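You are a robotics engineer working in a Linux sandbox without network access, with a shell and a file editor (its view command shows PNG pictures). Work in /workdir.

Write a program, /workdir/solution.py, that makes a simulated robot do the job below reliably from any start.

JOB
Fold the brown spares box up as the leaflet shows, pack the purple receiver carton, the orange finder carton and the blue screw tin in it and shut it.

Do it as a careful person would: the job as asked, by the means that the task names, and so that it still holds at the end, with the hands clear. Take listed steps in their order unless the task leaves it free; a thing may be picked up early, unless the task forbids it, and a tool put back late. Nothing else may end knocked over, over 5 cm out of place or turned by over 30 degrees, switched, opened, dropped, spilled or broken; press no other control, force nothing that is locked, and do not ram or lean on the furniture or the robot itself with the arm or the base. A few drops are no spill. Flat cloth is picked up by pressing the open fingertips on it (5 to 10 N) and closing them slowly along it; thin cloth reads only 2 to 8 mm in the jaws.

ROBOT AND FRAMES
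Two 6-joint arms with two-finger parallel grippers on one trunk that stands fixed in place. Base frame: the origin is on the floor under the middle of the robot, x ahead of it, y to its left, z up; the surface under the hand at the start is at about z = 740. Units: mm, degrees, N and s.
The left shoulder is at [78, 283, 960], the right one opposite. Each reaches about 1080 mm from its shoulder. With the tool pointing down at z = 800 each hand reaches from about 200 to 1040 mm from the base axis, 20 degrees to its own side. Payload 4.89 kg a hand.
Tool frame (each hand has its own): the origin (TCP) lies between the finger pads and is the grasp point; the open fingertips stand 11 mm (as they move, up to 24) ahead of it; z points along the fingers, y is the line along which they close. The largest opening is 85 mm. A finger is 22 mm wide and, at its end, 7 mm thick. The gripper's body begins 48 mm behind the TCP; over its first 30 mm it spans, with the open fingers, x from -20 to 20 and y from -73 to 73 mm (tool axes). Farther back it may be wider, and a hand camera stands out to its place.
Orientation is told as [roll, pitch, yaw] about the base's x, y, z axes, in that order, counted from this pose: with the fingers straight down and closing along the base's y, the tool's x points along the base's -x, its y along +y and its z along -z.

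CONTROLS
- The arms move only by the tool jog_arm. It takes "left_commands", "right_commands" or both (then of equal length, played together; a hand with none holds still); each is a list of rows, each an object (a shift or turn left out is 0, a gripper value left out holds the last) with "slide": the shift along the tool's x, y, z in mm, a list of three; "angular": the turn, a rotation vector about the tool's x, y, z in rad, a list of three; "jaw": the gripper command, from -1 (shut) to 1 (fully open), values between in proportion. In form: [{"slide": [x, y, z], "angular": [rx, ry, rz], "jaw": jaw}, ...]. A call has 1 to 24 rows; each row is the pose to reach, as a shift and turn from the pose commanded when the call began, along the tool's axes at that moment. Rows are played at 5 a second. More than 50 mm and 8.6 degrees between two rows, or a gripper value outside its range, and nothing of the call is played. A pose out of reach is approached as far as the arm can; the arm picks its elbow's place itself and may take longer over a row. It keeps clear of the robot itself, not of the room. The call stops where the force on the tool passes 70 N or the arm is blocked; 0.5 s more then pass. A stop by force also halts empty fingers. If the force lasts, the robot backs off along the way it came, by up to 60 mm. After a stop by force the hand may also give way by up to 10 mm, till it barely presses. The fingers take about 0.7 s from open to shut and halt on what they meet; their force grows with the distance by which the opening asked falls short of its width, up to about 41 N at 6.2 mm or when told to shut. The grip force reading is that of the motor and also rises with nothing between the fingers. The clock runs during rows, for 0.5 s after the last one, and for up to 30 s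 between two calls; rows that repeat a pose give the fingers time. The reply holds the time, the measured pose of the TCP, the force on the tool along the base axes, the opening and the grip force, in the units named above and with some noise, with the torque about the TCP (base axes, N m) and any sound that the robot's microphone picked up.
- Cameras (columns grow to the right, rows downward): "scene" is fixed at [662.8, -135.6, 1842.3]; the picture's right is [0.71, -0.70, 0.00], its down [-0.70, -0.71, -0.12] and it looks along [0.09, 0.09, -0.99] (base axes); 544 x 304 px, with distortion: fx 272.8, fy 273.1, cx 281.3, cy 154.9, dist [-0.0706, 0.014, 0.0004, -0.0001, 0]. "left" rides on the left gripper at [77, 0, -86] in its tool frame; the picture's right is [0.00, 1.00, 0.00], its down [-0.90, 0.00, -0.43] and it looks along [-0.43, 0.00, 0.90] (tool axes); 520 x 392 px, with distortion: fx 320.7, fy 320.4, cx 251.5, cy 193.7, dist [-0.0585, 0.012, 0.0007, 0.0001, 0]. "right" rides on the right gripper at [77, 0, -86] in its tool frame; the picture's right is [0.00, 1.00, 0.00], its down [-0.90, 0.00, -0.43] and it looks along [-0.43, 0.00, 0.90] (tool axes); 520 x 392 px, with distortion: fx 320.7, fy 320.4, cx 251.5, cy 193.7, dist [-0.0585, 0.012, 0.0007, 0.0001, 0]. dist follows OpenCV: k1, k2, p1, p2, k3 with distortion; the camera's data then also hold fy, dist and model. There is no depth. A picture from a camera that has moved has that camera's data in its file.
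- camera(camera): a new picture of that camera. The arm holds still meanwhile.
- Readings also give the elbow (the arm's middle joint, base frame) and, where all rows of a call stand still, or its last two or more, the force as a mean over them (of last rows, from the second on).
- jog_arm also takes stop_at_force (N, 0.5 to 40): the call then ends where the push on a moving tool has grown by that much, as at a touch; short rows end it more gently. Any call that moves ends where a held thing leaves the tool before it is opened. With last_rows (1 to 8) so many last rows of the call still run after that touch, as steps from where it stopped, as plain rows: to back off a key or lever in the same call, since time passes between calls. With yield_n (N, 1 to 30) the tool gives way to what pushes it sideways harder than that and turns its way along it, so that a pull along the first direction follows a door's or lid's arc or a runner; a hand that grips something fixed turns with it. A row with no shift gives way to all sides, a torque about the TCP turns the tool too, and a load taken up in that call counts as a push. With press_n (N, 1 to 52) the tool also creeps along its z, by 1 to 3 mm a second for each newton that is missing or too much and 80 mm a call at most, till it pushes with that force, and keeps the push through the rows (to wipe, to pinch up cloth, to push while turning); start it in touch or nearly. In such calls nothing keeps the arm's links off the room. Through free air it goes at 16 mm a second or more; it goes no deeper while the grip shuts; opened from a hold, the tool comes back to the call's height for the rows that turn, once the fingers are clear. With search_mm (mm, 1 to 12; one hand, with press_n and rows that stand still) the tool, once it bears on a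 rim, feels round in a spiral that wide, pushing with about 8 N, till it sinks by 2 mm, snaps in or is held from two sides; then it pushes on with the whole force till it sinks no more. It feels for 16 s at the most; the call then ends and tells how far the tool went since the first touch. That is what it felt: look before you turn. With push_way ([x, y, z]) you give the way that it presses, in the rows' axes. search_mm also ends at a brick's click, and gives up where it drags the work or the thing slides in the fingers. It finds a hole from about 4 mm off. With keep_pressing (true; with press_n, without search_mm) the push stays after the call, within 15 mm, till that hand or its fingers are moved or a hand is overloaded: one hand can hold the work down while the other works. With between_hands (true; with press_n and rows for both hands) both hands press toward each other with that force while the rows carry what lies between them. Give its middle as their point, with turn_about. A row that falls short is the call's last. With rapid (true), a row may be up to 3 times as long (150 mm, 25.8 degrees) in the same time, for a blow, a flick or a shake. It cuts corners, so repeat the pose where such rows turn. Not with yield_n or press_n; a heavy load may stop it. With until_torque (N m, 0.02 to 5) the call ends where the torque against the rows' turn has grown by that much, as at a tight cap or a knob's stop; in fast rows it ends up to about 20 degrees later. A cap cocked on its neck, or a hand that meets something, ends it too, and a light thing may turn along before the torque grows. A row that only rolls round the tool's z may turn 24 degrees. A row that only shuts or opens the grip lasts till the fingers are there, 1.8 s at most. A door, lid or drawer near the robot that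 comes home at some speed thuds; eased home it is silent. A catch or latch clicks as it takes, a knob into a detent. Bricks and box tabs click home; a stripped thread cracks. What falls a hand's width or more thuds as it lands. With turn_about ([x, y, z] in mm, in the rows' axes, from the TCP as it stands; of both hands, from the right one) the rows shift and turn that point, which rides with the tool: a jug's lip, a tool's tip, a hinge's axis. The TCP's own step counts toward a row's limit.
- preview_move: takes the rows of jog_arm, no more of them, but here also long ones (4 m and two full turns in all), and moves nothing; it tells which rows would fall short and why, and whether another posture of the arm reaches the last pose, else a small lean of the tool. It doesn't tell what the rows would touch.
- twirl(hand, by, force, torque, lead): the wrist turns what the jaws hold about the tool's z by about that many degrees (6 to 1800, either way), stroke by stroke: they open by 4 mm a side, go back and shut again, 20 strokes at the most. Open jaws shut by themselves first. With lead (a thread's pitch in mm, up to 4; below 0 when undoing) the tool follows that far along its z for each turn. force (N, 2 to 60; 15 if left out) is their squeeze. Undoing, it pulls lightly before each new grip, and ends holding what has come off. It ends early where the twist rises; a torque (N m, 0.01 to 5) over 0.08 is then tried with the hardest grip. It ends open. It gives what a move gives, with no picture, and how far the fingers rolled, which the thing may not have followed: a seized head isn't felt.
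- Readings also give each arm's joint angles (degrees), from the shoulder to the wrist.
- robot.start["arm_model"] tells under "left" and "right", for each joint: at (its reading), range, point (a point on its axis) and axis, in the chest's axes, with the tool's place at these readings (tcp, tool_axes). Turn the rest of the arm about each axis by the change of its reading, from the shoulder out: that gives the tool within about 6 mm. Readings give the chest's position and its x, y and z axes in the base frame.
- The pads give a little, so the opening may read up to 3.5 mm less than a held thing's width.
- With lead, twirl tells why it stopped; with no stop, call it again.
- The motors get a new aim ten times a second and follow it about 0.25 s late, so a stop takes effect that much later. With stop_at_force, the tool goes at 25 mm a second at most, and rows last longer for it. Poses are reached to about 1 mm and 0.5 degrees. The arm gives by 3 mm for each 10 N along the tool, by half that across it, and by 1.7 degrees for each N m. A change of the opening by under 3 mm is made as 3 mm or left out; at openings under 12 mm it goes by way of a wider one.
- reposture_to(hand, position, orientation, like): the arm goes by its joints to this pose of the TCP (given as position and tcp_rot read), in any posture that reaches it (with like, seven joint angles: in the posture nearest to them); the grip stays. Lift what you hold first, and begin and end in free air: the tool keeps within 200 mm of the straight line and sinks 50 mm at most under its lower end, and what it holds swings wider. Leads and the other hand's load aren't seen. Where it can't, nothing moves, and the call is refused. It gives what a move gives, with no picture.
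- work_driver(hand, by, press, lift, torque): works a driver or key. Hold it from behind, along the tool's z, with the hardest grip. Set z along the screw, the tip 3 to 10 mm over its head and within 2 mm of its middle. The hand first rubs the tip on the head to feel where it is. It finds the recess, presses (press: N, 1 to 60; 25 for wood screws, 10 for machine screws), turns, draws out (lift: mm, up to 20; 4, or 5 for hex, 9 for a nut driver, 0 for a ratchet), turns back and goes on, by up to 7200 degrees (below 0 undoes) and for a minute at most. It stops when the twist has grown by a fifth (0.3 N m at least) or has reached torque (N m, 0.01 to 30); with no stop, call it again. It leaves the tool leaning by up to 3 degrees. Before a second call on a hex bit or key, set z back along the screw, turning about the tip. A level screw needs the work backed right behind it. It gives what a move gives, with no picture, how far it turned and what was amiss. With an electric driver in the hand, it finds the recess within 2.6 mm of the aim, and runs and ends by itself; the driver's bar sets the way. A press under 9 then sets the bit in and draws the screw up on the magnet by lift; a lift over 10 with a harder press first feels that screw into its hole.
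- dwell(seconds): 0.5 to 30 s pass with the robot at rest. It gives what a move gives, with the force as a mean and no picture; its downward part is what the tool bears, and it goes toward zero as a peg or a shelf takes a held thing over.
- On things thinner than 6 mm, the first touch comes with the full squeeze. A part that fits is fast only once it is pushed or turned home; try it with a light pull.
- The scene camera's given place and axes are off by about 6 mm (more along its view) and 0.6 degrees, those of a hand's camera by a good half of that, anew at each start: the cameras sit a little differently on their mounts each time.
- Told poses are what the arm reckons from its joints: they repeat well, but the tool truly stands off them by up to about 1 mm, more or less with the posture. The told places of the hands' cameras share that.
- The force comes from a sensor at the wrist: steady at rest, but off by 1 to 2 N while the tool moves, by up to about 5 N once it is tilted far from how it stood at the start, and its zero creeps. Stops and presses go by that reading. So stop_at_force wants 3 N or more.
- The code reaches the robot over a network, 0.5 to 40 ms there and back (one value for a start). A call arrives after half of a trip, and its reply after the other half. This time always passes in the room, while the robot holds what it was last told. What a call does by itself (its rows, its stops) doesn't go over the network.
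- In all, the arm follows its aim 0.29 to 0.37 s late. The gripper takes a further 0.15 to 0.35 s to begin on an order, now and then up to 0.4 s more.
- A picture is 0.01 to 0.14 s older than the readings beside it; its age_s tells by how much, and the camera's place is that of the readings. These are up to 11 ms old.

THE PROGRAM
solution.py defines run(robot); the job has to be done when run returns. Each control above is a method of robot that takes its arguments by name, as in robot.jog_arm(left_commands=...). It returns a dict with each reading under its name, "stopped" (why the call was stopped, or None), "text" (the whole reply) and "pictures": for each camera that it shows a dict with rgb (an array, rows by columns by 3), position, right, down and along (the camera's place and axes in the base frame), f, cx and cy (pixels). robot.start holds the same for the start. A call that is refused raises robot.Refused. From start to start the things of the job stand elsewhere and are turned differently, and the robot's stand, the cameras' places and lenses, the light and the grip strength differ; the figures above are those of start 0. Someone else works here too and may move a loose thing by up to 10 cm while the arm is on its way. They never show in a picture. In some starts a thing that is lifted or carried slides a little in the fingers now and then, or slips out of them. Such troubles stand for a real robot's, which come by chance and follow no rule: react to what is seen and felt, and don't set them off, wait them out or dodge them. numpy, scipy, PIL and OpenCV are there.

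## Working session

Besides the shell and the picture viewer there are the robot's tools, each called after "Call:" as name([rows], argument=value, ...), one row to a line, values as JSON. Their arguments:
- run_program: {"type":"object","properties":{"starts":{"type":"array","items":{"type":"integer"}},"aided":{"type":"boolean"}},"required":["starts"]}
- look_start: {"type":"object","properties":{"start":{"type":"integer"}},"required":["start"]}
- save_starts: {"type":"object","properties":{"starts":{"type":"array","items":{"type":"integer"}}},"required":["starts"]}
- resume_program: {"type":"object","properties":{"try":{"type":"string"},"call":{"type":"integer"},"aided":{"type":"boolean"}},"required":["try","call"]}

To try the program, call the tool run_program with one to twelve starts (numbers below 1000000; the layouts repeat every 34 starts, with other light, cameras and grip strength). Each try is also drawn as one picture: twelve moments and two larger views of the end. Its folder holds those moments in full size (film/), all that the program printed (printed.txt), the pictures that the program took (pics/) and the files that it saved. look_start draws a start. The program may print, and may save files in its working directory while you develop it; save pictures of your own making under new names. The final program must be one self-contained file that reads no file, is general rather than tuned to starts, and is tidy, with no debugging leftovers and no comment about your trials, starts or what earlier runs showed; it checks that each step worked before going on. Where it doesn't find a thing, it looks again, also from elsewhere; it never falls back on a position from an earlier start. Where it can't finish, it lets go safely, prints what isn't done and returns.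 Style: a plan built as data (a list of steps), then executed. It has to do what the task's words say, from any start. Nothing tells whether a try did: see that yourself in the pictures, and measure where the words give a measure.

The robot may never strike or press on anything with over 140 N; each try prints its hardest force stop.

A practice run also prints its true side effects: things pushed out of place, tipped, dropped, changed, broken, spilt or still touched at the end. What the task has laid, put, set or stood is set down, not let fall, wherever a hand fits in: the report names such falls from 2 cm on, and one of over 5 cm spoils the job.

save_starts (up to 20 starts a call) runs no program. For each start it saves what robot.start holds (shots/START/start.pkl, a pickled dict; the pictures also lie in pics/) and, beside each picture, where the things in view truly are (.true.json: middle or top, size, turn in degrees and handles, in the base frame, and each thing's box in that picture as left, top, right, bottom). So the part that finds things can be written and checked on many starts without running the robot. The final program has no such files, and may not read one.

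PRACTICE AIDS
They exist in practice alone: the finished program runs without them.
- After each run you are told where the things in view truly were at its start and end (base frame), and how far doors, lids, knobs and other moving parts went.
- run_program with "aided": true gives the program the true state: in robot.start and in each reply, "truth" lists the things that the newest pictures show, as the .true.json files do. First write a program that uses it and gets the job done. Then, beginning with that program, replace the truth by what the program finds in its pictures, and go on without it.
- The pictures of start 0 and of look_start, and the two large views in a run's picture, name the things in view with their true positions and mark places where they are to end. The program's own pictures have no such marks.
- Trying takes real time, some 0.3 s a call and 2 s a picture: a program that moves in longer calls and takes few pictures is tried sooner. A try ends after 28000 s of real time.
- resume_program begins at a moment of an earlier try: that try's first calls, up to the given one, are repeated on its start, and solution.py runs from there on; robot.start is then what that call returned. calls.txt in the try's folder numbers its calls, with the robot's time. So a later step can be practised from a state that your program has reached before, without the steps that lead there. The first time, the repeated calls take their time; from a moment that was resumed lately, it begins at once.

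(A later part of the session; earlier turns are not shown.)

```bash
cd /workdir; cat src/30_vision.py src/40_bench.py
```

```text
# ---------------------------------------------------------------- seeing

CARD_HUE = -56.0
MOUNT_SPREAD = {'scene': vec(0.6, 0.6, 0.6, 5, 5, 8), 'left': vec(0.4, 0.4, 0.4, 3, 3, 4),
                'right': vec(0.4, 0.4, 0.4, 3, 3, 4)}


def sample(image, pixels):
    """The image at these pixels, interpolated; zero outside it."""
    flat = np.float32(pixels).reshape(-1, pixels.shape[-2], 2)
    values = cv2.remap(np.float32(image), flat, None, cv2.INTER_LINEAR, borderValue=0)
    return values.reshape(pixels.shape[:-1] + image.shape[2:])


def on_grid(centre, count, cell, z):
    """A square of points, count cells to each side of the centre; rows run along y."""
    x, y = np.meshgrid(*(middle + cell * np.arange(-count, count + 1) for middle in centre[:2]))
    return np.dstack([x, y, np.full_like(x, z)])


class Picture:
    """A picture in tones of the table's white, with its camera and the parts that the arms leave open."""

    def __init__(self, camera, data, mount_error, postures):
        self.camera, self.lens = camera, data['dist']
        self.focal, self.middle = vec(data['f'], data['fy']), vec(data['cx'], data['cy'])
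        self.told = Frame(np.column_stack([data['right'], data['down'], data['along']]), data['position'])
        self.correct(mount_error)
        rgb = np.float32(data['rgb']) + 6
        weakest = rgb.min(2)
        tone = rgb / np.median(rgb[weakest >= np.percentile(weakest, 92)], 0)
        self.light = tone.min(2)
        self.chroma = cv2.GaussianBlur(tone[..., ::2] - tone[..., 1:2], (0, 0), 0.6)
        self.strength = np.linalg.norm(self.chroma, axis=2)
        self.open = np.ones(weakest.shape, np.float32)
        for posture in postures:
            for centre, radius in zip(posture.centres, posture.radii):
                depth = self.frame.local(centre)[2]
                if depth > radius + 10:
                    u, v = np.int32(self.project(centre))
                    cv2.circle(self.open, (int(u), int(v)), int(self.focal[0] * (radius / depth + 0.015)), 0, -1)

    def correct(self, mount_error):
        self.frame = self.told.then(Frame(Rotation.from_rotvec(np.radians(mount_error[:3])).as_matrix(),
                                          mount_error[3:]))

    def project(self, points):
        local = self.frame.local(points)
        x, y = np.moveaxis(np.clip(local[..., :2] / np.maximum(local[..., 2:], 1), -4, 4), -1, 0)
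        k1, k2, p1, p2, k3 = self.lens
        r = np.minimum(x * x + y * y, 2.5)
        gain = 1 + r * (k1 + r * (k2 + r * k3))
        return np.stack([x * gain + 2 * p1 * x * y + p2 * (r + 2 * x * x),
                         y * gain + 2 * p2 * x * y + p1 * (r + 2 * y * y)], -1) * self.focal + self.middle

    def colour(self, hue, least=0.0):
        """From 0 to 1, how clearly each pixel has this hue."""
        along, aside = self.chroma @ level(hue)[:2], self.chroma @ level(hue + 90)[:2]
        return np.float32(np.clip((along - 1.8 * abs(aside) - least) / (0.08 - least / 2), 0, 1))

    def bare(self, light=0.55):
        return np.float32((self.light > light) & (self.strength < 0.06))

    def cover(self, parts):
        """The pixels that these convex sets of points cover."""
        mask = np.zeros(self.light.shape, np.float32)
        for pixels in parts:
            cv2.fillConvexPoly(mask, cv2.convexHull(np.int32(pixels.reshape(-1, 2) * 16)), 1, shift=4)
        return mask

    def search(self, evidence, marks, centre, span, cell, yaws):
        """Slides marks (x, y, height, weight) over the table; gives the score and place of their best match."""
        inner = round(span / cell)
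        margin = math.ceil(np.hypot(marks[:, 0], marks[:, 1]).max() / cell) + 1
        heights = np.round(marks[:, 2] / cell) * cell
        layers = {z: sample((2 * evidence - 1) * self.open,
                            self.project(on_grid(centre, inner + margin, cell, TABLE + z))) for z in set(heights)}
        best, size = (-math.inf, None), 2 * inner + 1
        for yaw in yaws:
            shifts = margin + np.int32(np.round(marks[:, :3] @ turn(UP, yaw).T / cell))
            total = sum(np.float32(weight) * layers[z][row:row + size, column:column + size]
                        for (column, row, _), z, weight in zip(shifts, heights, marks[:, 3]))
            _, score, _, (column, row) = cv2.minMaxLoc(total)
            if score > best[0]:
                best = score, {'x': centre[0] + (column - inner) * cell, 'y': centre[1] + (row - inner) * cell,
                               'yaw': float(yaw)}
        return best


def marks_of(inside, outside):
    """Marks for a search that scores 1 if all inside points show the colour and no outside point does."""
    return np.vstack([np.column_stack([points, np.full(len(points), sign / (2 * len(points)))])
                      for points, sign in ((np.array(inside), 1), (np.array(outside), -1))])


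def box_marks(state):
    card = box_points(state)
    grid = on_grid((0, 65), 14, 20.0, 0).reshape(-1, 3)
    apart = (cdist(grid[:, :2], card[:, :2]) - 0.4 * card[:, 2]).min(1)
    return marks_of(card[::len(card) // 130], grid[(apart > 8) & (apart < 32)])


class Body:
    """A thing made of flat plates. Its state holds x, y, yaw and the angles of its folds."""

    def __init__(self, outlines, thickness):
        self.faces, self.spans, following = {}, {}, []
        for name, outline in outlines.items():
            loop = along_outline(outline, 6)
            self.faces[name] = np.array([np.column_stack([loop, np.full(len(loop), z)]) for z in (0, thickness)])
            self.spans[name] = slice(len(following), len(following) + len(loop))
            following += list(len(following) + np.roll(np.arange(len(loop)), -1))
        self.following = np.array(following)

    def rims(self, picture, state):
        """The pixels of the plates' lower and upper rims."""
        frames = panel_frames(state)
        return picture.project(place_of(state)(np.hstack([frames[name](face) for name, face in self.faces.items()])))

    def cover(self, picture, state):
        rims = self.rims(picture, state)
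        return picture.cover(rims[:, span] for span in self.spans.values())

    def edges(self, picture, state):
        """The middles, normals and lengths of the rims' short pieces in the picture."""
        rims = self.rims(picture, state)
        along = (rims[:, self.following] - rims).mean(0)
        length = np.linalg.norm(along, axis=1) + 1e-9
        return (rims + rims[:, self.following]) / 2, along[:, ::-1] * (1, -1) / length[:, None], length

    def outline(self, picture, state, reach):
        """Finds the body's outline against the bare table, within some pixels of where the state puts it."""
        middles, normals, length = self.edges(picture, state)
        piece = np.tile(np.arange(len(length)), 2)
        normals = np.vstack([normals, -normals])
        face = (middles[:, piece] * normals).sum(2).argmax(0)
        points = middles[face, piece]
        beyond = points[:, None] + normals[:, None] * vec(2.5, 5)[:, None]
        free = sample((1 - self.cover(picture, state)) * picture.open, beyond).min(1) > 0.9
        face, piece, points, normals = (part[free & (length[piece] > 0.8)] for part in (face, piece, points, normals))
        if not len(points):
            return face, piece, points, normals, 0
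        offsets = np.arange(-reach, reach + 0.1, 0.5)

        def profile(image, shift):
            return sample(image, points[:, None] + normals[:, None] * (offsets + shift)[:, None])

        rise = profile(picture.light, 0.8) - profile(picture.light, -0.8)
        coloured = np.max([profile(picture.strength, -depth) for depth in (1.5, 3.5, 6)], 0) > 0.07
        rise *= coloured & (profile(picture.bare(), 3) > 0.5)
        peak = (rise / (1 + 0.5 * abs(offsets) / reach)).argmax(1)
        weights = np.maximum(rise - 0.4 * rise.max(1, keepdims=True), 0) * (abs(offsets - offsets[peak, None]) < 1.6)
        found = (rise.max(1) > 0.06) & (weights.sum(1) > 0)
        points = points + normals * (weights @ offsets / (weights.sum(1) + 1e-9))[:, None]
        return face[found], piece[found], points[found], normals[found], len(found)

    def fit(self, pictures, state, free=None, mounts=None, reaches=(10, 5, 3)):
        """Fits the place, the free folds and, if given, the cameras' mount errors to the outlines.

        Returns the new state and the least share of a picture's expected outline that was found to match."""
        spread = {'x': 15, 'y': 15, 'yaw': 5, **(free or {})}
        cameras = sorted({picture.camera for picture in pictures}) if mounts else []

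        def unpacked(values):
            for camera, error in zip(cameras, values[len(spread) + len(pictures):].reshape(-1, 6)):
                mounts[camera] = error * MOUNT_SPREAD[camera]
                for picture in pictures:
                    if picture.camera == camera:
                        picture.correct(mounts[camera])
            return {**state, **{key: state[key] + spread[key] * value for key, value in zip(spread, values)}}

        def misses(values):
            now = unpacked(values)
            return [((self.edges(picture, now)[0][face, piece] - points) * normals).sum(1) + 0.3 * glare
                    for picture, (face, piece, points, normals, _), glare
                    in zip(pictures, outlines, values[len(spread):])]

        def residuals(values):
            miss = np.hstack(misses(values)) / (0.25 * reach)
            return np.hstack([np.sign(miss) * np.sqrt(np.log1p(miss ** 2)), values])

        values = np.zeros(len(spread) + len(pictures) + 6 * len(cameras))
        for reach in reaches:
            outlines = [self.outline(picture, unpacked(values), reach) for picture in pictures]
            values = least_squares(residuals, values, max_nfev=12, ftol=1e-4).x
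        return unpacked(values), min(np.count_nonzero(abs(miss) < 1.5) / max(15, outline[4])
                                     for miss, outline in zip(misses(values), outlines))

    def scan(self, picture, state, name, angles):
        """The angle of one fold that best explains the card's colour and the edges in the picture."""
        evidence = (picture.colour(CARD_HUE) - picture.bare()) * picture.open
        shade = cv2.GaussianBlur(np.log(picture.light), (0, 0), 0.8)
        slope = np.dstack([cv2.Sobel(shade, -1, 1, 0), cv2.Sobel(shade, -1, 0, 1)]) / 8
        span = self.spans[name]

        def score(angle):
            trial = {**state, name: angle}
            middles, normals, length = self.edges(picture, trial)
            sharp = np.minimum(abs((sample(slope, middles[:, span]) * normals[span]).sum(2)).max(0) / 0.12, 1)
            seen = sample(picture.open, middles[0, span])
            return float((self.cover(picture, trial) * evidence).sum()) / 8 + (sharp - 0.3) * seen @ length[span]

        return float(max(angles, key=score))


BOX = Body({name: panel[3] for name, panel in PANELS.items()}, CARD)


class Item:
    """A thing to pack: its size, its hue, and how far from its middle that hue shows from above."""

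    def __init__(self, name, size, hue, least=0.0, round_=False):
        self.name, self.size, self.hue, self.least, self.round = name, vec(*size), hue, least, round_
        half = self.size[:2] / 2
        if round_:
            self.shape = np.array([half * level(a)[:2] for a in range(0, 360, 15)])
        else:
            self.shape = half * np.array([(1, -1), (1, 1), (-1, 1), (-1, -1)])
        self.body = Body({'floor': self.shape}, size[2])
        rim = along_outline(self.shape, 9)
        inside, outside = (np.column_stack([rim * (half + by) / half, np.full(len(rim), z)])
                           for by, z in ((-3, size[2] - 3), (14, 0)))
        self.marks = marks_of(inside, np.vstack([outside, [(0, 0, size[2])] * 4]) if round_ else outside)
        self.yaws = [0] if round_ else range(0, 180, 10)
        self.points = panel_points(self.shape) + UP * (size[2] - CARD / 2)


# The leaflet is a wedge; its frame has the origin in the middle of its lower edge and y towards its back.
LEAFLET_SLOPE = vec(0, 150, 260)
LEAFLET_MARKS = marks_of(
    *([EX * x + LEAFLET_SLOPE * up for up, row in rows for x in row] for rows in (
        ((0.74, (-165, -140, -52, 51, 150)), (0.455, (-155, -47, 56, 138, 168)), (0.157, (-116, -86, 88, 118))),
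        ((0.86, (-150, -50, 50, 150)), (0.6, (-150, -100, 0, 100)), (0.45, (-98, 5)),
         (0.16, (-180, -25, 25, 180)), (0.32, (-150, -100, 0))))))
LEAFLET_POINTS = np.array([vec(x, y, 8) + LEAFLET_SLOPE * k for x in np.linspace(-225, 225, 27)
                           for k in np.linspace(0, 1, 19) for y in np.linspace(-12, 200 - 190 * k, 5 if abs(x) > 220 else 2)])


# ---------------------------------------------------------------- sharing the bench between two arms

ARM_GAP, ELBOW_ROOM, THING_GAP, CARD_GAP, HOVER = 25.0, 90.0, 8.0, 5.0, 80.0
STIFFNESS = 2.5


def thinned(poses, count=7):
    return [poses[k] for k in sorted({round(k) for k in np.linspace(0, len(poses) - 1, count)})]


def gap_between(centres, radii, tree):
    """The gap between a set of balls and a set of points."""
    return float((tree.query(centres)[0] - radii).min())


def hand_gap(pose, tree):
    """The gap between a hand, its pads left out, and a set of points."""
    balls = hand_balls(round(pose.opening))[12:]
    return gap_between(balls[:, :3] @ pose.axes.T + pose.tcp, balls[:, 3], tree)


def holds_on(spots, *states):
    """The poses, in the box frame, in which a shut hand presses on one of the spots and clears the card."""
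    card, holds = cKDTree(np.vstack([box_points(state) for state in states])), {}
    for key in itertools.product(spots, (15, 30, 42), range(0, 360, 30), (-1, 1)):
        spot, lean, direction, facing = key
        towards = level(direction)
        pose = Pose(spot + FINGER_HALF_WIDTH * (UP * sind(lean) - towards * cosd(lean)),
                    leaning(facing * towards, towards, lean))
        on_wall = spot[2] > CARD
        if (not on_wall or (lean > 15 and direction == 270)) and hand_gap(pose, card) > CARD_GAP:
            holds[key] = pose
    return holds


class Demand:
    """What a step asks of the arms, in the box frame.

    ways: the working hand's poses, for each hand and variant; holds: where the other hand may press meanwhile;
    duet: pairs of poses that the working hand and the other one take at the same time later on."""

    def __init__(self, ways, holds=None, duet=()):
        self.ways, self.holds, self.duet = {key: thinned(way) for key, way in ways.items()}, holds, duet


def for_both(ways):
    return {(hand, variant): way for hand in HANDS for variant, way in ways.items()}


class Bench:
    """What is known of the table, and the ways of the arms over it."""

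    def __init__(self, robot):
        self.arms = Arms(robot)
        self.state = dict.fromkeys([*PANELS, 'x', 'y', 'yaw'], 0.0)
        self.items, self.fixtures, self.table = {}, {}, None
        self.holder, self.hold_key = None, None

    @property
    def box(self):
        return place_of(self.state)

    def things(self, but=None):
        """Points on everything that stands on the table apart from the box."""
        loose = [place_of(state)(item.points) for item, state in self.items.items() if item is not but]
        return cKDTree(np.vstack([*self.fixtures.values(), *loose]))

    def card(self):
        return cKDTree(self.box(box_points(self.state)))

    def inside_table(self, points):
        """How far these points lie within the table's edge."""
        return -(points[..., :2] @ self.table[:, :2].T + self.table[:, 2]).max(-1)

    # ways through free air

    def route(self, hand, goal):
        """A clear way from where the hand is to the goal, or None."""
        arms, start = self.arms, self.arms.aim[hand]
        other, things, card = arms.posture(OTHER[hand]), self.things(), self.card()

        def gaps(pose):
            posture = arms.posture(hand, pose)
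            centres, radii = posture.centres, posture.radii
            if arms.laden[hand]:
                centres, radii = np.vstack([centres, LOAD_BALLS @ pose.axes.T + pose.tip]), np.r_[radii, [12] * 6]
            return vec(posture.reserve, posture.gap_to(other.centres, other.radii), gap_between(centres, radii, things),
                       gap_between(centres, radii, card), (centres[:, 2] - radii).min() - TABLE)

        wanted = np.minimum(vec(6, ARM_GAP, 15, 12, 12), np.minimum(gaps(start), gaps(goal)) - 3)
        ways = [[]]
        for height in TABLE + vec(0, 110, 170, 240, 320, 400):
            above = [pose.at_height(max(height, start.tip[2], goal.tip[2])) for pose in (start, goal)]
            back = [pose.shifted(-pose.axes[:, 2] * max(0, height - pose.tip[2])) for pose in (start, goal)]
            ways += [above[:1], above[1:], above, back, [above[0], back[1]], [back[0], above[1]]]
            ways += [[ends[0], rest.at_height(above[0].tip[2]), ends[1]]
                     for rest in self.rests(hand)[:2] for ends in (above, back)]
        for way in ways:
            poses = [start]
            for pose in way + [goal]:
                leg = arms.swing(hand, poses[-1], pose)
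                if any((gaps(step) < wanted).any() for step in leg):
                    break
                poses += leg
            else:
                return poses[1:]
        return None

    def rests(self, hand):
        s = HANDS[hand]
        return [Pose(vec(x, s * y, TABLE + z), leaning(level(180 - s * 30)), self.arms.aim[hand].opening)
                for x, y, z in ((520, 300, 200), (420, 200, 200), (450, 480, 200), (330, 330, 330), (450, 480, 380))]

    def park(self, hand, clear_of=()):
        """Takes a hand back to its own side, well clear of these postures of the other arm; tells if it could."""
        things, card = self.things(), self.card()
        for rest in self.rests(hand):
            posture = self.arms.posture(hand, rest)
            if min(gap_between(posture.centres, posture.radii, tree) for tree in (things, card)) > 30 and \
                    all(posture.gap_to(other.centres, other.radii) > ELBOW_ROOM for other in clear_of):
                way = self.route(hand, rest)
                if way:
                    self.arms.glide(hand, *way)
                    return True
        return False

    def travel(self, hand, goal, then=()):
        """Brings a hand to the goal. An idle arm first makes room for that, and for the poses that follow."""
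        other = OTHER[hand]
        postures = [self.arms.posture(hand, pose) for pose in (goal, *then)]
        idle, busy = self.arms.posture(other), self.holder == other
        crowded = not busy and min(p.gap_to(idle.centres, idle.radii) for p in postures) < ELBOW_ROOM
        way = None if crowded else self.route(hand, goal)
        if not way and not busy and not self.park(other, postures):
            self.park(hand)
            self.park(other, postures)
        way = way or self.route(hand, goal)
        if not way:
            raise Trouble(f'the {hand} hand finds no clear way')
        self.arms.glide(hand, *way)

    # which hand does what

    def room_for(self, hand, poses, things, margin=0):
        """The arm's postures along these poses, or None if one is out of reach or too near a thing."""
        postures = []
        for pose in poses:
            posture = self.arms.posture(hand, pose)
            if not posture.possible(margin) or (postures and abs(posture.spin - postures[-1].spin) > 120) or \
                    gap_between(posture.centres, posture.radii, things) < THING_GAP + margin:
                return None
            postures.append(posture)
        return postures

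    def options(self, demand, box, things, margin=0):
        """Yields (merit, hand, variant, hold) for each way to meet a demand with the box at this place."""

        @functools.lru_cache(maxsize=None)
        def holding(hand, key):
            poses = [demand.holds[key].placed(box)]
            found = self.inside_table(poses[0].tip) > 20 and self.room_for(hand, poses, things, margin)
            return found[0] if found else None

        def in_duet(hand, pair):
            both = [self.room_for(h, [pose.placed(box)], things, margin) for h, pose in zip((hand, OTHER[hand]), pair)]
            return all(both) and both[0][0].gap_to(both[1][0].centres, both[1][0].radii) > ARM_GAP / 2 + margin

        for rank, ((hand, variant), way) in enumerate(demand.ways.items()):
            postures = self.room_for(hand, [pose.placed(box) for pose in reversed(way)], things, margin)
            if not postures or not all(in_duet(hand, pair) for pair in demand.duet):
                continue
            merit = min(60, *(p.reserve for p in postures)) / 3 - variant[0] \
                - abs(postures[-1].spin - self.arms.posture(hand).spin) / 30
            if demand.holds is None:
                yield merit, hand, variant, None
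                continue
            centres, radii = np.vstack([p.centres for p in postures]), np.hstack([p.radii for p in postures])
            for key in demand.holds:
                posture = holding(OTHER[hand], key)
                gap = posture.gap_to(centres, radii) if posture else 0
                if gap > ARM_GAP + margin:
                    kept = 30 * ((self.holder, self.hold_key) == (OTHER[hand], key))
                    yield merit + min(gap, 70) / 2 + min(posture.reserve, 60) / 6 - key[1] / 5 + kept, hand, variant, key

    def cast(self, demand):
        """The best of the options where the box now stands, or None."""
        return max(self.options(demand, self.box, self.things()), key=lambda option: option[0], default=None)

    # holding the box down

    def hold(self, hand, key, pose):
        """Presses the box to the table and keeps it there."""
        arms = self.arms
        self.let_go()
        self.travel(hand, pose.at_height(TABLE + HOVER + 10), [pose])
        arms.glide(hand, pose.shifted(UP * 6))
        if not arms.touch(hand, pose.shifted(UP * -6)):
            raise Trouble('the holding hand does not meet the box')
        self.holder, self.hold_key = hand, key
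        force = 50 if key[0][2] <= CARD else 20
        arms.press(hand, force)
        sideways = np.clip(arms.force(hand) * (1, 1, 0) / 4, -4, 4)
        arms.press(hand, force, [arms.aim[hand].shifted(sideways)] * 3, keep=True)

    def let_go(self, hand=None):
        if self.holder and hand in (None, self.holder):
            hand, self.holder, self.hold_key = self.holder, None, None
            self.arms.lift_off(hand, 30)
            self.arms.glide(hand, self.arms.aim[hand].at_height(TABLE + HOVER + 10))

    def free_hands(self):
        """Sets down whatever is held, opens a little and lifts both hands off the work."""
        arms = self.arms
        for hand in sorted(HANDS, key=lambda hand: hand == self.holder):
            if hand == self.holder:
                self.let_go()
                continue
            arms.resume_from_readings(hand)
            if arms.laden[hand]:
                arms.touch(hand, arms.aim[hand].at_height(TABLE + 2))
                arms.laden[hand] = False
            here = arms.measured(hand)
            if hand_gap(here, self.card()) < 40 or here.tip[2] < TABLE + HOVER:
                here = here.opened(min(WIDEST, here.opening + 14))
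                arms.play(hand, in_steps(arms.aim[hand], [here] * 4))
                arms.play(hand, in_steps(arms.aim[hand], [here.shifted(-here.axes[:, 2] * 70)], 15))

    # where the box should stand

    def footprint_gap(self, places, things):
        """For each place (x, y, yaw): how far the box keeps from other things, and its tray from the table's edge."""
        card, tray = box_points(self.state)[::12], box_points({}, ['floor'])[::20]
        gaps = []
        for x, y, yaw in places:
            box = place_of({'x': x, 'y': y, 'yaw': yaw})
            inside = min(self.inside_table(box(tray)).min(), self.inside_table(box(card)).min() + 40)
            gaps.append(inside if inside < 0 else min(inside, things.query(box(card), distance_upper_bound=60)[0].min()))
        return np.array(gaps)

    def better_place(self, demands, grips, most_turn):
        """The place at which the longest run of these demands can be met, and a grip that takes the box there."""
        things, here = self.things(), vec(*(self.state[key] for key in ('x', 'y', 'yaw')))
        moves = sorted(itertools.product(range(-300, 301, 30), range(-300, 301, 30),
                                         range(-most_turn, most_turn + 1, 15)), key=lambda m: norm(vec(*m) * (1, 1, 2)))
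        places = here + moves
        least = min(12, self.footprint_gap([here], things)[0] - 2)
        best, longest = None, 0
        for place in places[self.footprint_gap(places, things) > 18]:
            box = place_of(dict(zip(('x', 'y', 'yaw'), place)))

            def met(demand):
                return next(self.options(demand, box, things, margin=8), None)

            if not all(met(demand) for demand in demands[longest::-1]):
                continue
            path = np.linspace(here, place, 9)
            if self.footprint_gap(path, things).min() < least:
                continue
            boxes = [place_of(dict(zip(('x', 'y', 'yaw'), point))) for point in path]
            for (hand, _), grip in grips.items():
                if self.room_for(hand, [grip.placed(frame) for frame in boxes], things):
                    best = place, hand, grip, boxes
                    longest += len(list(itertools.takewhile(met, demands[longest:])))
                    break
            if longest == len(demands):
                break
        return best
```

```bash
cd /workdir; cat src/45_eyes.py src/70_plan.py; cat dev/off.py dev/mock.py dev/aid.py dev/mk.sh
```

```text
# ---------------------------------------------------------------- looking

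STANDS = ((330, 400, 380), (640, 150, 400), (620, 480, 380))
CLEAR_VIEW = turn(EY, 14)


def visible_share(eye, axes, points, centres, radii):
    """The share of the points that a hand camera sees past these balls."""
    rays = points - eye
    length = np.linalg.norm(rays, axis=1)
    local = rays @ axes @ turn(EY, -25.5)
    in_frame = (abs(local[:, 0]) < 0.57 * local[:, 2]) & (abs(local[:, 1]) < 0.75 * local[:, 2])
    apart = np.linalg.norm(centres - eye, axis=1)
    along = rays / length[:, None] @ (centres - eye).T
    hidden = (apart > radii + 20) & (along > 0) & (along < length[:, None]) & (apart ** 2 - along ** 2 < (radii + 4) ** 2)
    return float(np.mean(in_frame & ~hidden.any(1)))


class Eyes:
    """Finds the things, and measures the box's place and folds."""

    def __init__(self, bench, items):
        self.bench, self.arms, self.items = bench, bench.arms, items
        self.mounts = {camera: np.zeros(6) for camera in MOUNT_SPREAD}

    def picture(self, camera):
        arms = self.arms
        if camera in HANDS:
            arms.play(camera, [arms.aim[camera]])
        data = arms.robot.camera(camera=camera)['pictures'][camera]
        return Picture(camera, data, self.mounts[camera], [arms.posture(hand, arms.measured(hand)) for hand in HANDS])

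    def view(self, hand, target, eye, point_sets, spin=None):
        """A picture from the hand's camera, from the place near the eye that shows the points best."""
        bench, arms = self.bench, self.arms
        other, things, card = arms.posture(OTHER[hand]), bench.things(), bench.card()
        spin = arms.posture(hand).spin if spin is None else spin
        shifts = [vec(0, 0, 0)] + [level(a) * r for r in (50, 120) for a in range(0, 360, 60)]
        choices = []
        for shift, rise, facing in itertools.product(shifts, (0, 70), range(0, 360, 30)):
            at = eye + shift + UP * rise
            axes = tool_axes(target - at, level(facing)) @ CLEAR_VIEW
            pose = Pose(at + axes @ (UP * tip_ahead(0) - CAMERA_AT), axes)
            posture = arms.posture(hand, pose)
            centres, radii = posture.centres, posture.radii
            if posture.possible(5) and (bench.holder is None or posture.gap_to(other.centres, other.radii) > ARM_GAP) \
                    and min(gap_between(centres, radii, things), gap_between(centres, radii, card)) > 25:
                if bench.holder:
                    centres, radii = np.vstack([centres, other.centres]), np.hstack([radii, other.radii])
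                seen = np.mean([visible_share(at, axes, points, centres, radii) for points in point_sets])
                choices.append((100 * seen - norm(shift) / 5 - rise / 12 - abs(posture.spin - spin) / 10, pose))
        for _, pose in sorted(choices, key=lambda choice: -choice[0])[:12]:
            if bench.holder is None or bench.route(hand, pose):
                bench.travel(hand, pose, [pose.shifted((target - pose.tip) * 0.6)])
                return self.picture(hand)
        raise Trouble(f'the {hand} hand finds no place to look from')

    def overviews(self):
        """Pictures of the whole table, with the arms in one place after another."""
        bench, arms = self.bench, self.arms
        bench.let_go()
        for x, y, z in STANDS:
            for hand, s in sorted(HANDS.items(), key=lambda pair: -pair[1] * arms.aim[pair[0]].tip[1]):
                stand = Pose(vec(x, s * y, TABLE + z), leaning(level(180 - s * 20)))
                if bench.fixtures:
                    bench.travel(hand, stand)
                else:
                    arms.glide(hand, arms.aim[hand].opened(0).at_height(max(stand.tip[2], arms.aim[hand].tip[2])))
                    arms.glide(hand, *arms.swing(hand, arms.aim[hand], stand))
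            for camera in MOUNT_SPREAD:
                yield self.picture(camera)

    # the box

    def find_box(self, picture):
        state = self.bench.state
        score, place = picture.search(picture.colour(CARD_HUE), box_marks(state), (700, 0), 550, 10, range(0, 360, 4))
        if score > 0.55:
            state.update(BOX.fit([picture], {**state, **place}, reaches=(8, 4))[0])
        return score > 0.55

    def measure(self, picture, scans):
        """Updates the box's place, and the folds named in scans, from a picture; tells whether the model fits it."""
        known = self.bench.state
        _, place = picture.search(picture.colour(CARD_HUE), box_marks(known), (known['x'], known['y']), 140, 5,
                                  known['yaw'] + np.arange(-39, 40, 3))
        free = {name: 10 if name in scans else 1.5 for name in PANELS if name in scans or known[name]}
        results = []
        for state in (known, {**known, **place}):
            state = BOX.fit([picture], state, reaches=(12,))[0]
            if results and apart(state, results[0][0]) < 3:
                continue
            for name, (low, high) in scans.items():
                state[name] = BOX.scan(picture, state, name, np.arange(low, high + 1, 2.0))
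            results.append(BOX.fit([picture], state, free, reaches=(6, 3)))
        state, match = max(results, key=lambda result: result[1])
        if match > 0.55:
            known.update(state)
        return match > 0.55

    def view_box(self, hand, target, eye, names=(), spin=None):
        box, state = self.bench.box, self.bench.state
        point_sets = [box(box_points(state)[::25])] + [box(box_points(state, [name])[::3]) for name in list(names)[:1]]
        return self.view(hand, box(target), box(eye), point_sets, spin)

    def look(self, hand, target=None, eye=None, scans=None):
        """Measures the box with a hand's camera; if that fails, from higher up, and then after finding it anew."""
        scans, target = scans or {}, vec(0, 30, 0) if target is None else target
        eye = target + UP * 320 if eye is None else eye
        for attempt in range(3):
            if attempt == 2 and not any(self.find_box(picture) for picture in self.overviews()):
                break
            if self.measure(self.view_box(hand, target, eye + UP * 70 * min(attempt, 1), scans), scans):
                return
        raise Trouble('the box is not where and as it should be')

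    # the other things

    def unexplained(self, picture):
        """The part of a picture that neither the box nor the leaflet covers."""
        leaflet = [picture.project(points) for name, points in self.bench.fixtures.items() if name == 'leaflet']
        return (1 - BOX.cover(picture, self.bench.state)) * (1 - picture.cover(leaflet))

    def find_leaflet(self, picture):
        evidence = picture.colour(CARD_HUE, 0.04) * (1 - BOX.cover(picture, self.bench.state))
        score, place = picture.search(evidence, LEAFLET_MARKS, (750, 0), 750, 8, range(0, 360, 4))
        if score > 0.5:
            _, place = picture.search(cv2.GaussianBlur(evidence, (0, 0), 2.5), LEAFLET_MARKS, (place['x'], place['y']),
                                      30, 3, place['yaw'] + np.arange(-8, 9))
            self.bench.fixtures['leaflet'] = place_of(place)(LEAFLET_POINTS)
        return score > 0.5

    def find_item(self, item, picture, near=None, span=130):
        """The item's place if the picture shows it, near the given point or anywhere on the table."""
        evidence = picture.colour(item.hue, item.least)
        if near is None:
            top = picture.cover([picture.project(self.table_points())])
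            leaflet = picture.cover([picture.project(self.bench.fixtures['leaflet'])])
            score, place = picture.search(evidence * top * (1 - leaflet), item.marks, (650, 0), 600, 4, item.yaws)
        else:
            score, place = picture.search(evidence, item.marks, near, span, 2, item.yaws)
        return place if score > 0.6 else None

    def table_points(self):
        grid = on_grid((650, 0), 30, 20.0, TABLE).reshape(-1, 3)
        return grid[self.bench.inside_table(grid) > -20]

    def chart(self, picture):
        """Outlines the table, and marks whatever else lies on it."""
        bench = self.bench
        grid = on_grid(bench.box.origin, 170, 4.0, TABLE)
        pixels, rest = picture.project(grid), self.unexplained(picture) * picture.open
        bare = cv2.morphologyEx(np.uint8(sample(picture.bare(0.62) * rest, pixels) > 0.6), cv2.MORPH_OPEN, np.ones((4, 4)))
        labels = cv2.connectedComponents(bare, connectivity=4)[1]
        near = labels[110:230, 110:230]
        if not near.any():
            return False
        bench.table = ConvexHull(grid[labels == np.bincount(near[near > 0]).argmax()][:, :2]).equations
        other = sample((1 - picture.bare()) * cv2.erode(rest, np.ones((5, 5))), pixels) > 0.8
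        self.clutter = grid[other & (bench.inside_table(grid) > 20)][::2]
        return True

    def calibrate(self, overview):
        """Finds how the cameras sit on their mounts, from several views of the flat blank."""
        pictures, middle = [overview], vec(0, 60, 0)
        for hand in HANDS:
            for y, spin in ((-30, -70), (60, 0), (150, 70)):
                pictures.append(self.view_box(hand, middle, vec(0, y, 350), spin=spin))
                self.measure(pictures[-1], {})
        state, match = BOX.fit(pictures, self.bench.state, mounts=self.mounts, reaches=(10, 6, 3))
        self.bench.state.update(state)
        return match > 0.6

    def survey(self):
        """Finds the blank, the leaflet, the table and the things to pack, and calibrates the cameras."""
        bench = self.bench
        for _ in range(3):
            overview = next((picture for picture in self.overviews()
                             if self.find_box(picture) and self.find_leaflet(picture)), None)
            if overview is None:
                raise Trouble('the flat box and its leaflet are not to be seen')
            if self.calibrate(overview) and self.find_leaflet(overview) and self.chart(overview):
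                break
        else:
            raise Trouble('the cameras do not agree on where the box lies')
        self.find_items(self.items, [overview])
        for state in bench.items.values():
            self.clutter = self.clutter[np.linalg.norm(self.clutter - place_of(state).origin, axis=1) > 60]
        bench.fixtures['clutter'] = np.vstack([self.clutter + UP * z for z in (5, 30, 55)])

    def find_items(self, items, pictures=()):
        missing = list(items)
        for picture in itertools.chain(pictures, self.overviews()):
            for item in list(missing):
                place = self.find_item(item, picture)
                if place:
                    self.bench.items[item] = place
                    missing.remove(item)
            if not missing:
                return
        raise Trouble(f'the {missing[0].name} is not to be seen')


# ---------------------------------------------------------------- the plan

ATTEMPTS = 4
PURPLE = Item('purple receiver carton', (62, 42, 18), hue=65)
ORANGE = Item('orange finder carton', (50, 36, 19), hue=-26, least=0.07)
TIN = Item('blue screw tin', (48, 48, 18), hue=116, round_=True)


def make_plan():
    """The stages in their order; the steps within a stage may be taken in any order."""
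    return [
        [side_wall(1), side_wall(-1)],
        [Ear(1, -1), Ear(1, 1), Ear(-1, 1), Ear(-1, -1)],
        [FrontWall()],
        [InnerWall()],
        [Tabs()],
        [lid_wing(1), lid_wing(-1), lid_flap()],
        [RaiseLid()],
        [BackWall()],
        [Pack(PURPLE, -28, -21)],
        [Pack(ORANGE, 28, -24)],
        [Pack(TIN, 14, 35)],
        [Shut()],
    ]


def move_box(bench, eyes, steps):
    """Slides the box to where the arms can do as many of the coming steps as possible."""
    arms, state, demands = bench.arms, dict(bench.state), []
    for step in steps:
        demands.append(step.demand(bench, state))
        state.update(step.outcome)
    walls = [s for s in (1, -1) if bench.state[NAMED_SIDE[s] + ' side'] > 75]
    grips = {(s, facing): Pose(vec(s * SIDE_X, 0, 22), leaning(facing * EY)) for s in walls for facing in (1, -1)}
    if not walls:
        grips = {(y, x): Pose(vec(0, y, CARD), leaning(level(x))) for y in (60, 0, 130) for x in (0, 90, 180, 270)}
    choice = bench.better_place(demands, for_both(grips), 120 if walls else 0)
    if not choice:
        raise Trouble('there is no place on the table where the arms can go on with the box')
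    place, hand, grip, boxes = choice
    path = [grip.placed(box) for box in boxes]
    bench.let_go()
    bench.travel(hand, path[0].opened(36 if walls else 0).at_height(TABLE + HOVER), path)
    if walls:
        arms.glide(hand, path[0].opened(36), step=15)
        arms.glide(hand, *path[:1] * 4)
        arms.glide(hand, *path, step=14)
        arms.glide(hand, *[path[-1].opened(30)] * 4)
        arms.glide(hand, path[-1].opened(30).at_height(TABLE + HOVER))
    else:
        arms.glide(hand, path[0].shifted(UP * 6))
        arms.touch(hand, path[0].shifted(UP * -6))
        arms.press(hand, 20, [pose.at_height(arms.aim[hand].tip[2]) for pose in path], step=12)
        arms.lift_off(hand, HOVER)
    bench.state.update(zip(('x', 'y', 'yaw'), place))
    eyes.look(hand)


def choose(bench, eyes, stage, later):
    """The step of this stage that the arms can do best, with its option; the box is moved if there is none."""
    for _ in range(3):
        demands = {step: step.demand(bench, bench.state) for step in stage}
        options = {step: bench.cast(demand) for step, demand in demands.items()}
        possible = [step for step in stage if options[step]]
        if possible:
            step = max(possible, key=lambda step: options[step][0])
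            return step, demands[step], options[step]
        move_box(bench, eyes, stage + later)
    raise Trouble('the arms cannot get at the box')


def attempt(bench, eyes, step, demand, option):
    """Does a step once, and tells whether it worked."""
    _, hand, variant, key = option
    try:
        if key is None:
            bench.let_go()
        elif (bench.holder, bench.hold_key) != (OTHER[hand], key):
            planned = dict(bench.state)
            bench.hold(OTHER[hand], key, demand.holds[key].placed(bench.box))
            eyes.look(hand, step.target)
            if apart(bench.state, planned) > 12:
                bench.let_go()
                return False
        step.perform(bench, eyes, hand, variant)
    except Trouble as trouble:
        print(f'{step.label}: {trouble}')
        bench.free_hands()
    return step.check(bench, eyes, hand)


def execute(bench, eyes, plan):
    """Works through the plan and strikes out each step once it is seen to be done."""
    failures = collections.Counter()
    while plan:
        step, demand, option = choose(bench, eyes, plan[0], sum(plan[1:], []))
        if attempt(bench, eyes, step, demand, option):
            print(f'done: {step.label}')
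            plan[0].remove(step)
            if not plan[0]:
                plan.pop(0)
        else:
            failures[step] += 1
            if failures[step] == ATTEMPTS:
                raise Trouble(f'cannot {step.label}')


def run(robot):
    bench, plan = Bench(robot), make_plan()
    eyes = Eyes(bench, [PURPLE, ORANGE, TIN])
    try:
        eyes.survey()
        execute(bench, eyes, plan)
        print('The box is folded, packed and shut.')
    except (Trouble, robot.Refused) as trouble:
        print(f'Stopped: {trouble}. Not done: ' + '; '.join(step.label for stage in plan for step in stage))
    with contextlib.suppress(Trouble, robot.Refused):
        bench.free_hands()
import glob,json,pickle,time,sys
def boot(upto='99'):
    g={}
    exec(compile(''.join(open(f).read() for f in sorted(glob.glob('/workdir/src/*.py')) if f.split('/')[-1][:2]<=upto),'/tmp/all.py','exec'),g)
    open('/tmp/all.py','w').write(''.join(open(f).read() for f in sorted(glob.glob('/workdir/src/*.py')) if f.split('/')[-1][:2]<=upto))
    g['np'].set_printoptions(precision=2,suppress=True,linewidth=200)
    return g
def truth(s):
    T={}
    for f in glob.glob(f'/workdir/shots/{s}/pics/*.true.json'):
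        for t in json.load(open(f))['things']: T[t['name']]=t
    return T
def startof(s): return pickle.load(open(f'/workdir/shots/{s}/start.pkl','rb'))
import sys; sys.path.insert(0,'/workdir/dev')
from off import *
import traceback
G=boot(); globals().update(G)
class MockArms(Arms):
    rows=0; calls=0
    def measured(s,hand): return s.aim[hand] if hasattr(s,'aim') and hand in s.aim else Arms.measured(s,hand)
    def force(s,hand): return vec(0,0,0)
    def play(s,hand,poses,**o):
        for p in poses:
            q=s.posture(hand,p); ot=s.posture(OTHER[hand])
            if q.reserve<0 or abs(q.spin)>169.5: s.bad.add('reach %s %s'%(s.tag,hand))
            if q.gap_to(ot.centres,ot.radii)<0: s.bad.add('arms %s'%s.tag)
        s.rows+=len(poses)+4*math.ceil(len(poses)/24); s.calls+=1; s.aim[hand]=poses[-1]; return True
    def touch(s,hand,goal,force=4,step=4):
        if force==6: s.aim[hand]=goal; return False
        s.aim[hand]=Pose((s.aim[hand].tip+goal.tip)/2,goal.axes,goal.opening); s.rows+=10; return True
    def wait(s,t): s.rows+=5*t
def go(n,verbose=False,hook=None):
    class R: Refused=KeyError
    r=R(); r.start=startof(n); T=truth(n); G['Arms']=MockArms
    b=Bench(r); a=b.arms; a.bad=set(); a.tag='survey'; e=Eyes(b,[PURPLE,ORANGE,TIN]); t0=time.time(); log=[]
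    P=Picture('scene',r.start['pictures']['scene'],np.zeros(6),[a.posture(h) for h in HANDS])
    e.find_box(P); tb=T['brown spares box']
    # shift the camera so that the blank is where it truly is
    true=place_of(dict(x=tb['centre'][0],y=tb['centre'][1],yaw=tb['yaw'])); seen=b.box
    P.frame=true.then(Frame(seen.axes.T,-seen.axes.T@seen.origin)).then(P.frame); b.state.update(x=tb['centre'][0],y=tb['centre'][1],yaw=tb['yaw'])
    e.picture=lambda cam:(setattr(a,'pics',getattr(a,'pics',0)+1),None)[1]
    next(e.overviews()); e.find_leaflet(P); e.chart(P)
    for it in e.items:
        t=T.get(it.name) or dict(centre=(880,-300),yaw=0); b.items[it]=dict(x=t['centre'][0],y=t['centre'][1],yaw=t['yaw'])
    for st in b.items.values(): e.clutter=e.clutter[np.linalg.norm(e.clutter-place_of(st).origin,axis=1)>60]
    b.fixtures['clutter']=np.vstack([e.clutter+UP*z for z in (5,30,55)])
    if hook: return hook(b,e,P,r)
    e.measure=lambda p,s:True
    e.find_item=lambda it,p,near=None,span=0: dict(b.items[it]) if it in b.items else dict(x=b.box.origin[0],y=b.box.origin[1],yaw=0)
    for it in e.items: it.body.fit=lambda ps,st,**k:(st,1)
    Lift.feel_edge=lambda s,b,h,p:(setattr(a,'rows',a.rows+45),a.aim.__setitem__(h,p.placed(b.box)),vec(0,0,0))[2]
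    plan=make_plan()
    mb,at=MB,AT
    def move(b,e,steps):
        a.tag='move'; o=dict(b.state); t=time.time(); mb(b,e,steps); log.append('MOVE(%.0f,%.0f,%.0f;%.0fs)'%(*(b.state[k]-o[k] for k in ('x','y','yaw')),time.time()-t))
    def att(b,e,step,d,o):
        a.tag=getattr(step,'name',type(step).__name__); ok=at(b,e,step,d,o); log.append(''.join(w[0] for w in a.tag.split()).lower()+(o[1][0].upper())+('' if ok else '!')+(str(o[2])+str(o[3]) if verbose else '')); return ok
    G['move_box'],G['attempt']=move,att
    G['print']=lambda *x:None if x[0].startswith(('done','grip','lift ')) or x[0]=='lift' else log.append('<'+x[0]+'>')
    try:
        for hand in HANDS:
            for y,spin in ((-30,-70),(60,0),(150,70)): e.view_box(hand,vec(0,60,0),vec(0,y,350),spin=spin)
        execute(b,e,plan); res='OK'
    except Trouble as t:
        res='FAIL '+str(t)
        if verbose: traceback.print_exc(limit=-6); G['B']=b
    print(n,'(%d %d %d)'%(*tb['centre'][:2],tb['yaw']),res,'sim%.0f cpu%.0f pics%d'%(a.rows/5,time.time()-t0,a.pics),' '.join(log),a.bad or '',flush=True)
MB,AT=move_box,attempt
if __name__=='__main__':
    for n in sys.argv[1:]: go(int(n.rstrip('v')),n.endswith('v'))


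# ---- development only
np.set_printoptions(precision=1, suppress=True, linewidth=200)
SHORT = {'front wall': 'front', 'wall top': 'top', 'inner wall': 'inner', 'back wall': 'back', 'lid flap': 'flap',
         'right lid wing': 'right wing', 'left lid wing': 'left wing', '': 'box'}
class Spy:
    def __init__(s, robot):
        s._r = robot; s.truth = {}; s.t = 0; s.start = robot.start; s.note(robot.start); s.calls = 0; s.only = ()
    def note(s, r):
        s.t = r.get('time', s.t)
        for t in r.get('truth', []):
            n = t['name'].replace('brown spares box', '').strip()
            s.truth[SHORT.get(n, n)] = dict(t, time=s.t)
        odd = [l for l in r.get('text', '').split('\n') if l and not l.startswith(('time', 'left_', 'right_', 'chest', 'left joints', 'right joints'))]
        if [l for l in odd if 'as much as was asked' not in l] and 'time' in r and r is not s.start: print('   !', [l[:130] for l in odd if 'pics/' not in l and 'as much as was asked' not in l][:3])
    def __getattr__(s, name):
        f = getattr(s._r, name)
        if not callable(f) or isinstance(f, type): return f
        def call(**kw):
            r = f(**kw); s.calls += 1; s.note(r); return r
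        return call
    def frame(s):
        b = s.truth['box']; return standing(b['centre'][0], b['centre'][1], 740, b['yaw'])
    def folds(s):
        return {n: t['now'] for n, t in s.truth.items() if 'now' in t and n in PANELS}
    def angles(s):
        return ' '.join((''.join(w[0] for w in n.split()) if ' ' in n else n) + '=%.0f' % a for n, a in sorted(s.folds().items()) if abs(a) > 0.6 and 'ear' not in n * bool(s.only and 'ear' not in s.only) and (not s.only or any(k in n for k in s.only)))
def log(arms, frame, tag, hand):
    s = arms.robot; b = s.frame()
    print('%s [%d,%.0fs]' % (tag, s.calls, s.t), 'tip', frame.local(arms.measured(hand).tip), 'F', arms.force(hand) @ frame.axes,
          'box', frame.local(b.origin)[:2], '%.0f' % wrap(b.yaw - frame.yaw), 'op %.1f/%.0f' % (arms.reply[hand + '_opening'], arms.reply[hand + '_grasp_force']), s.angles(), 'tilt%d' % s.truth['box']['tilt'] if s.truth['box']['tilt'] else '')
#!/bin/bash
# usage: dev/mk.sh experiment.py
cd /workdir; cat src/*.py dev/aid.py "$@" > solution.py; python -m py_compile solution.py && wc -l solution.py
```

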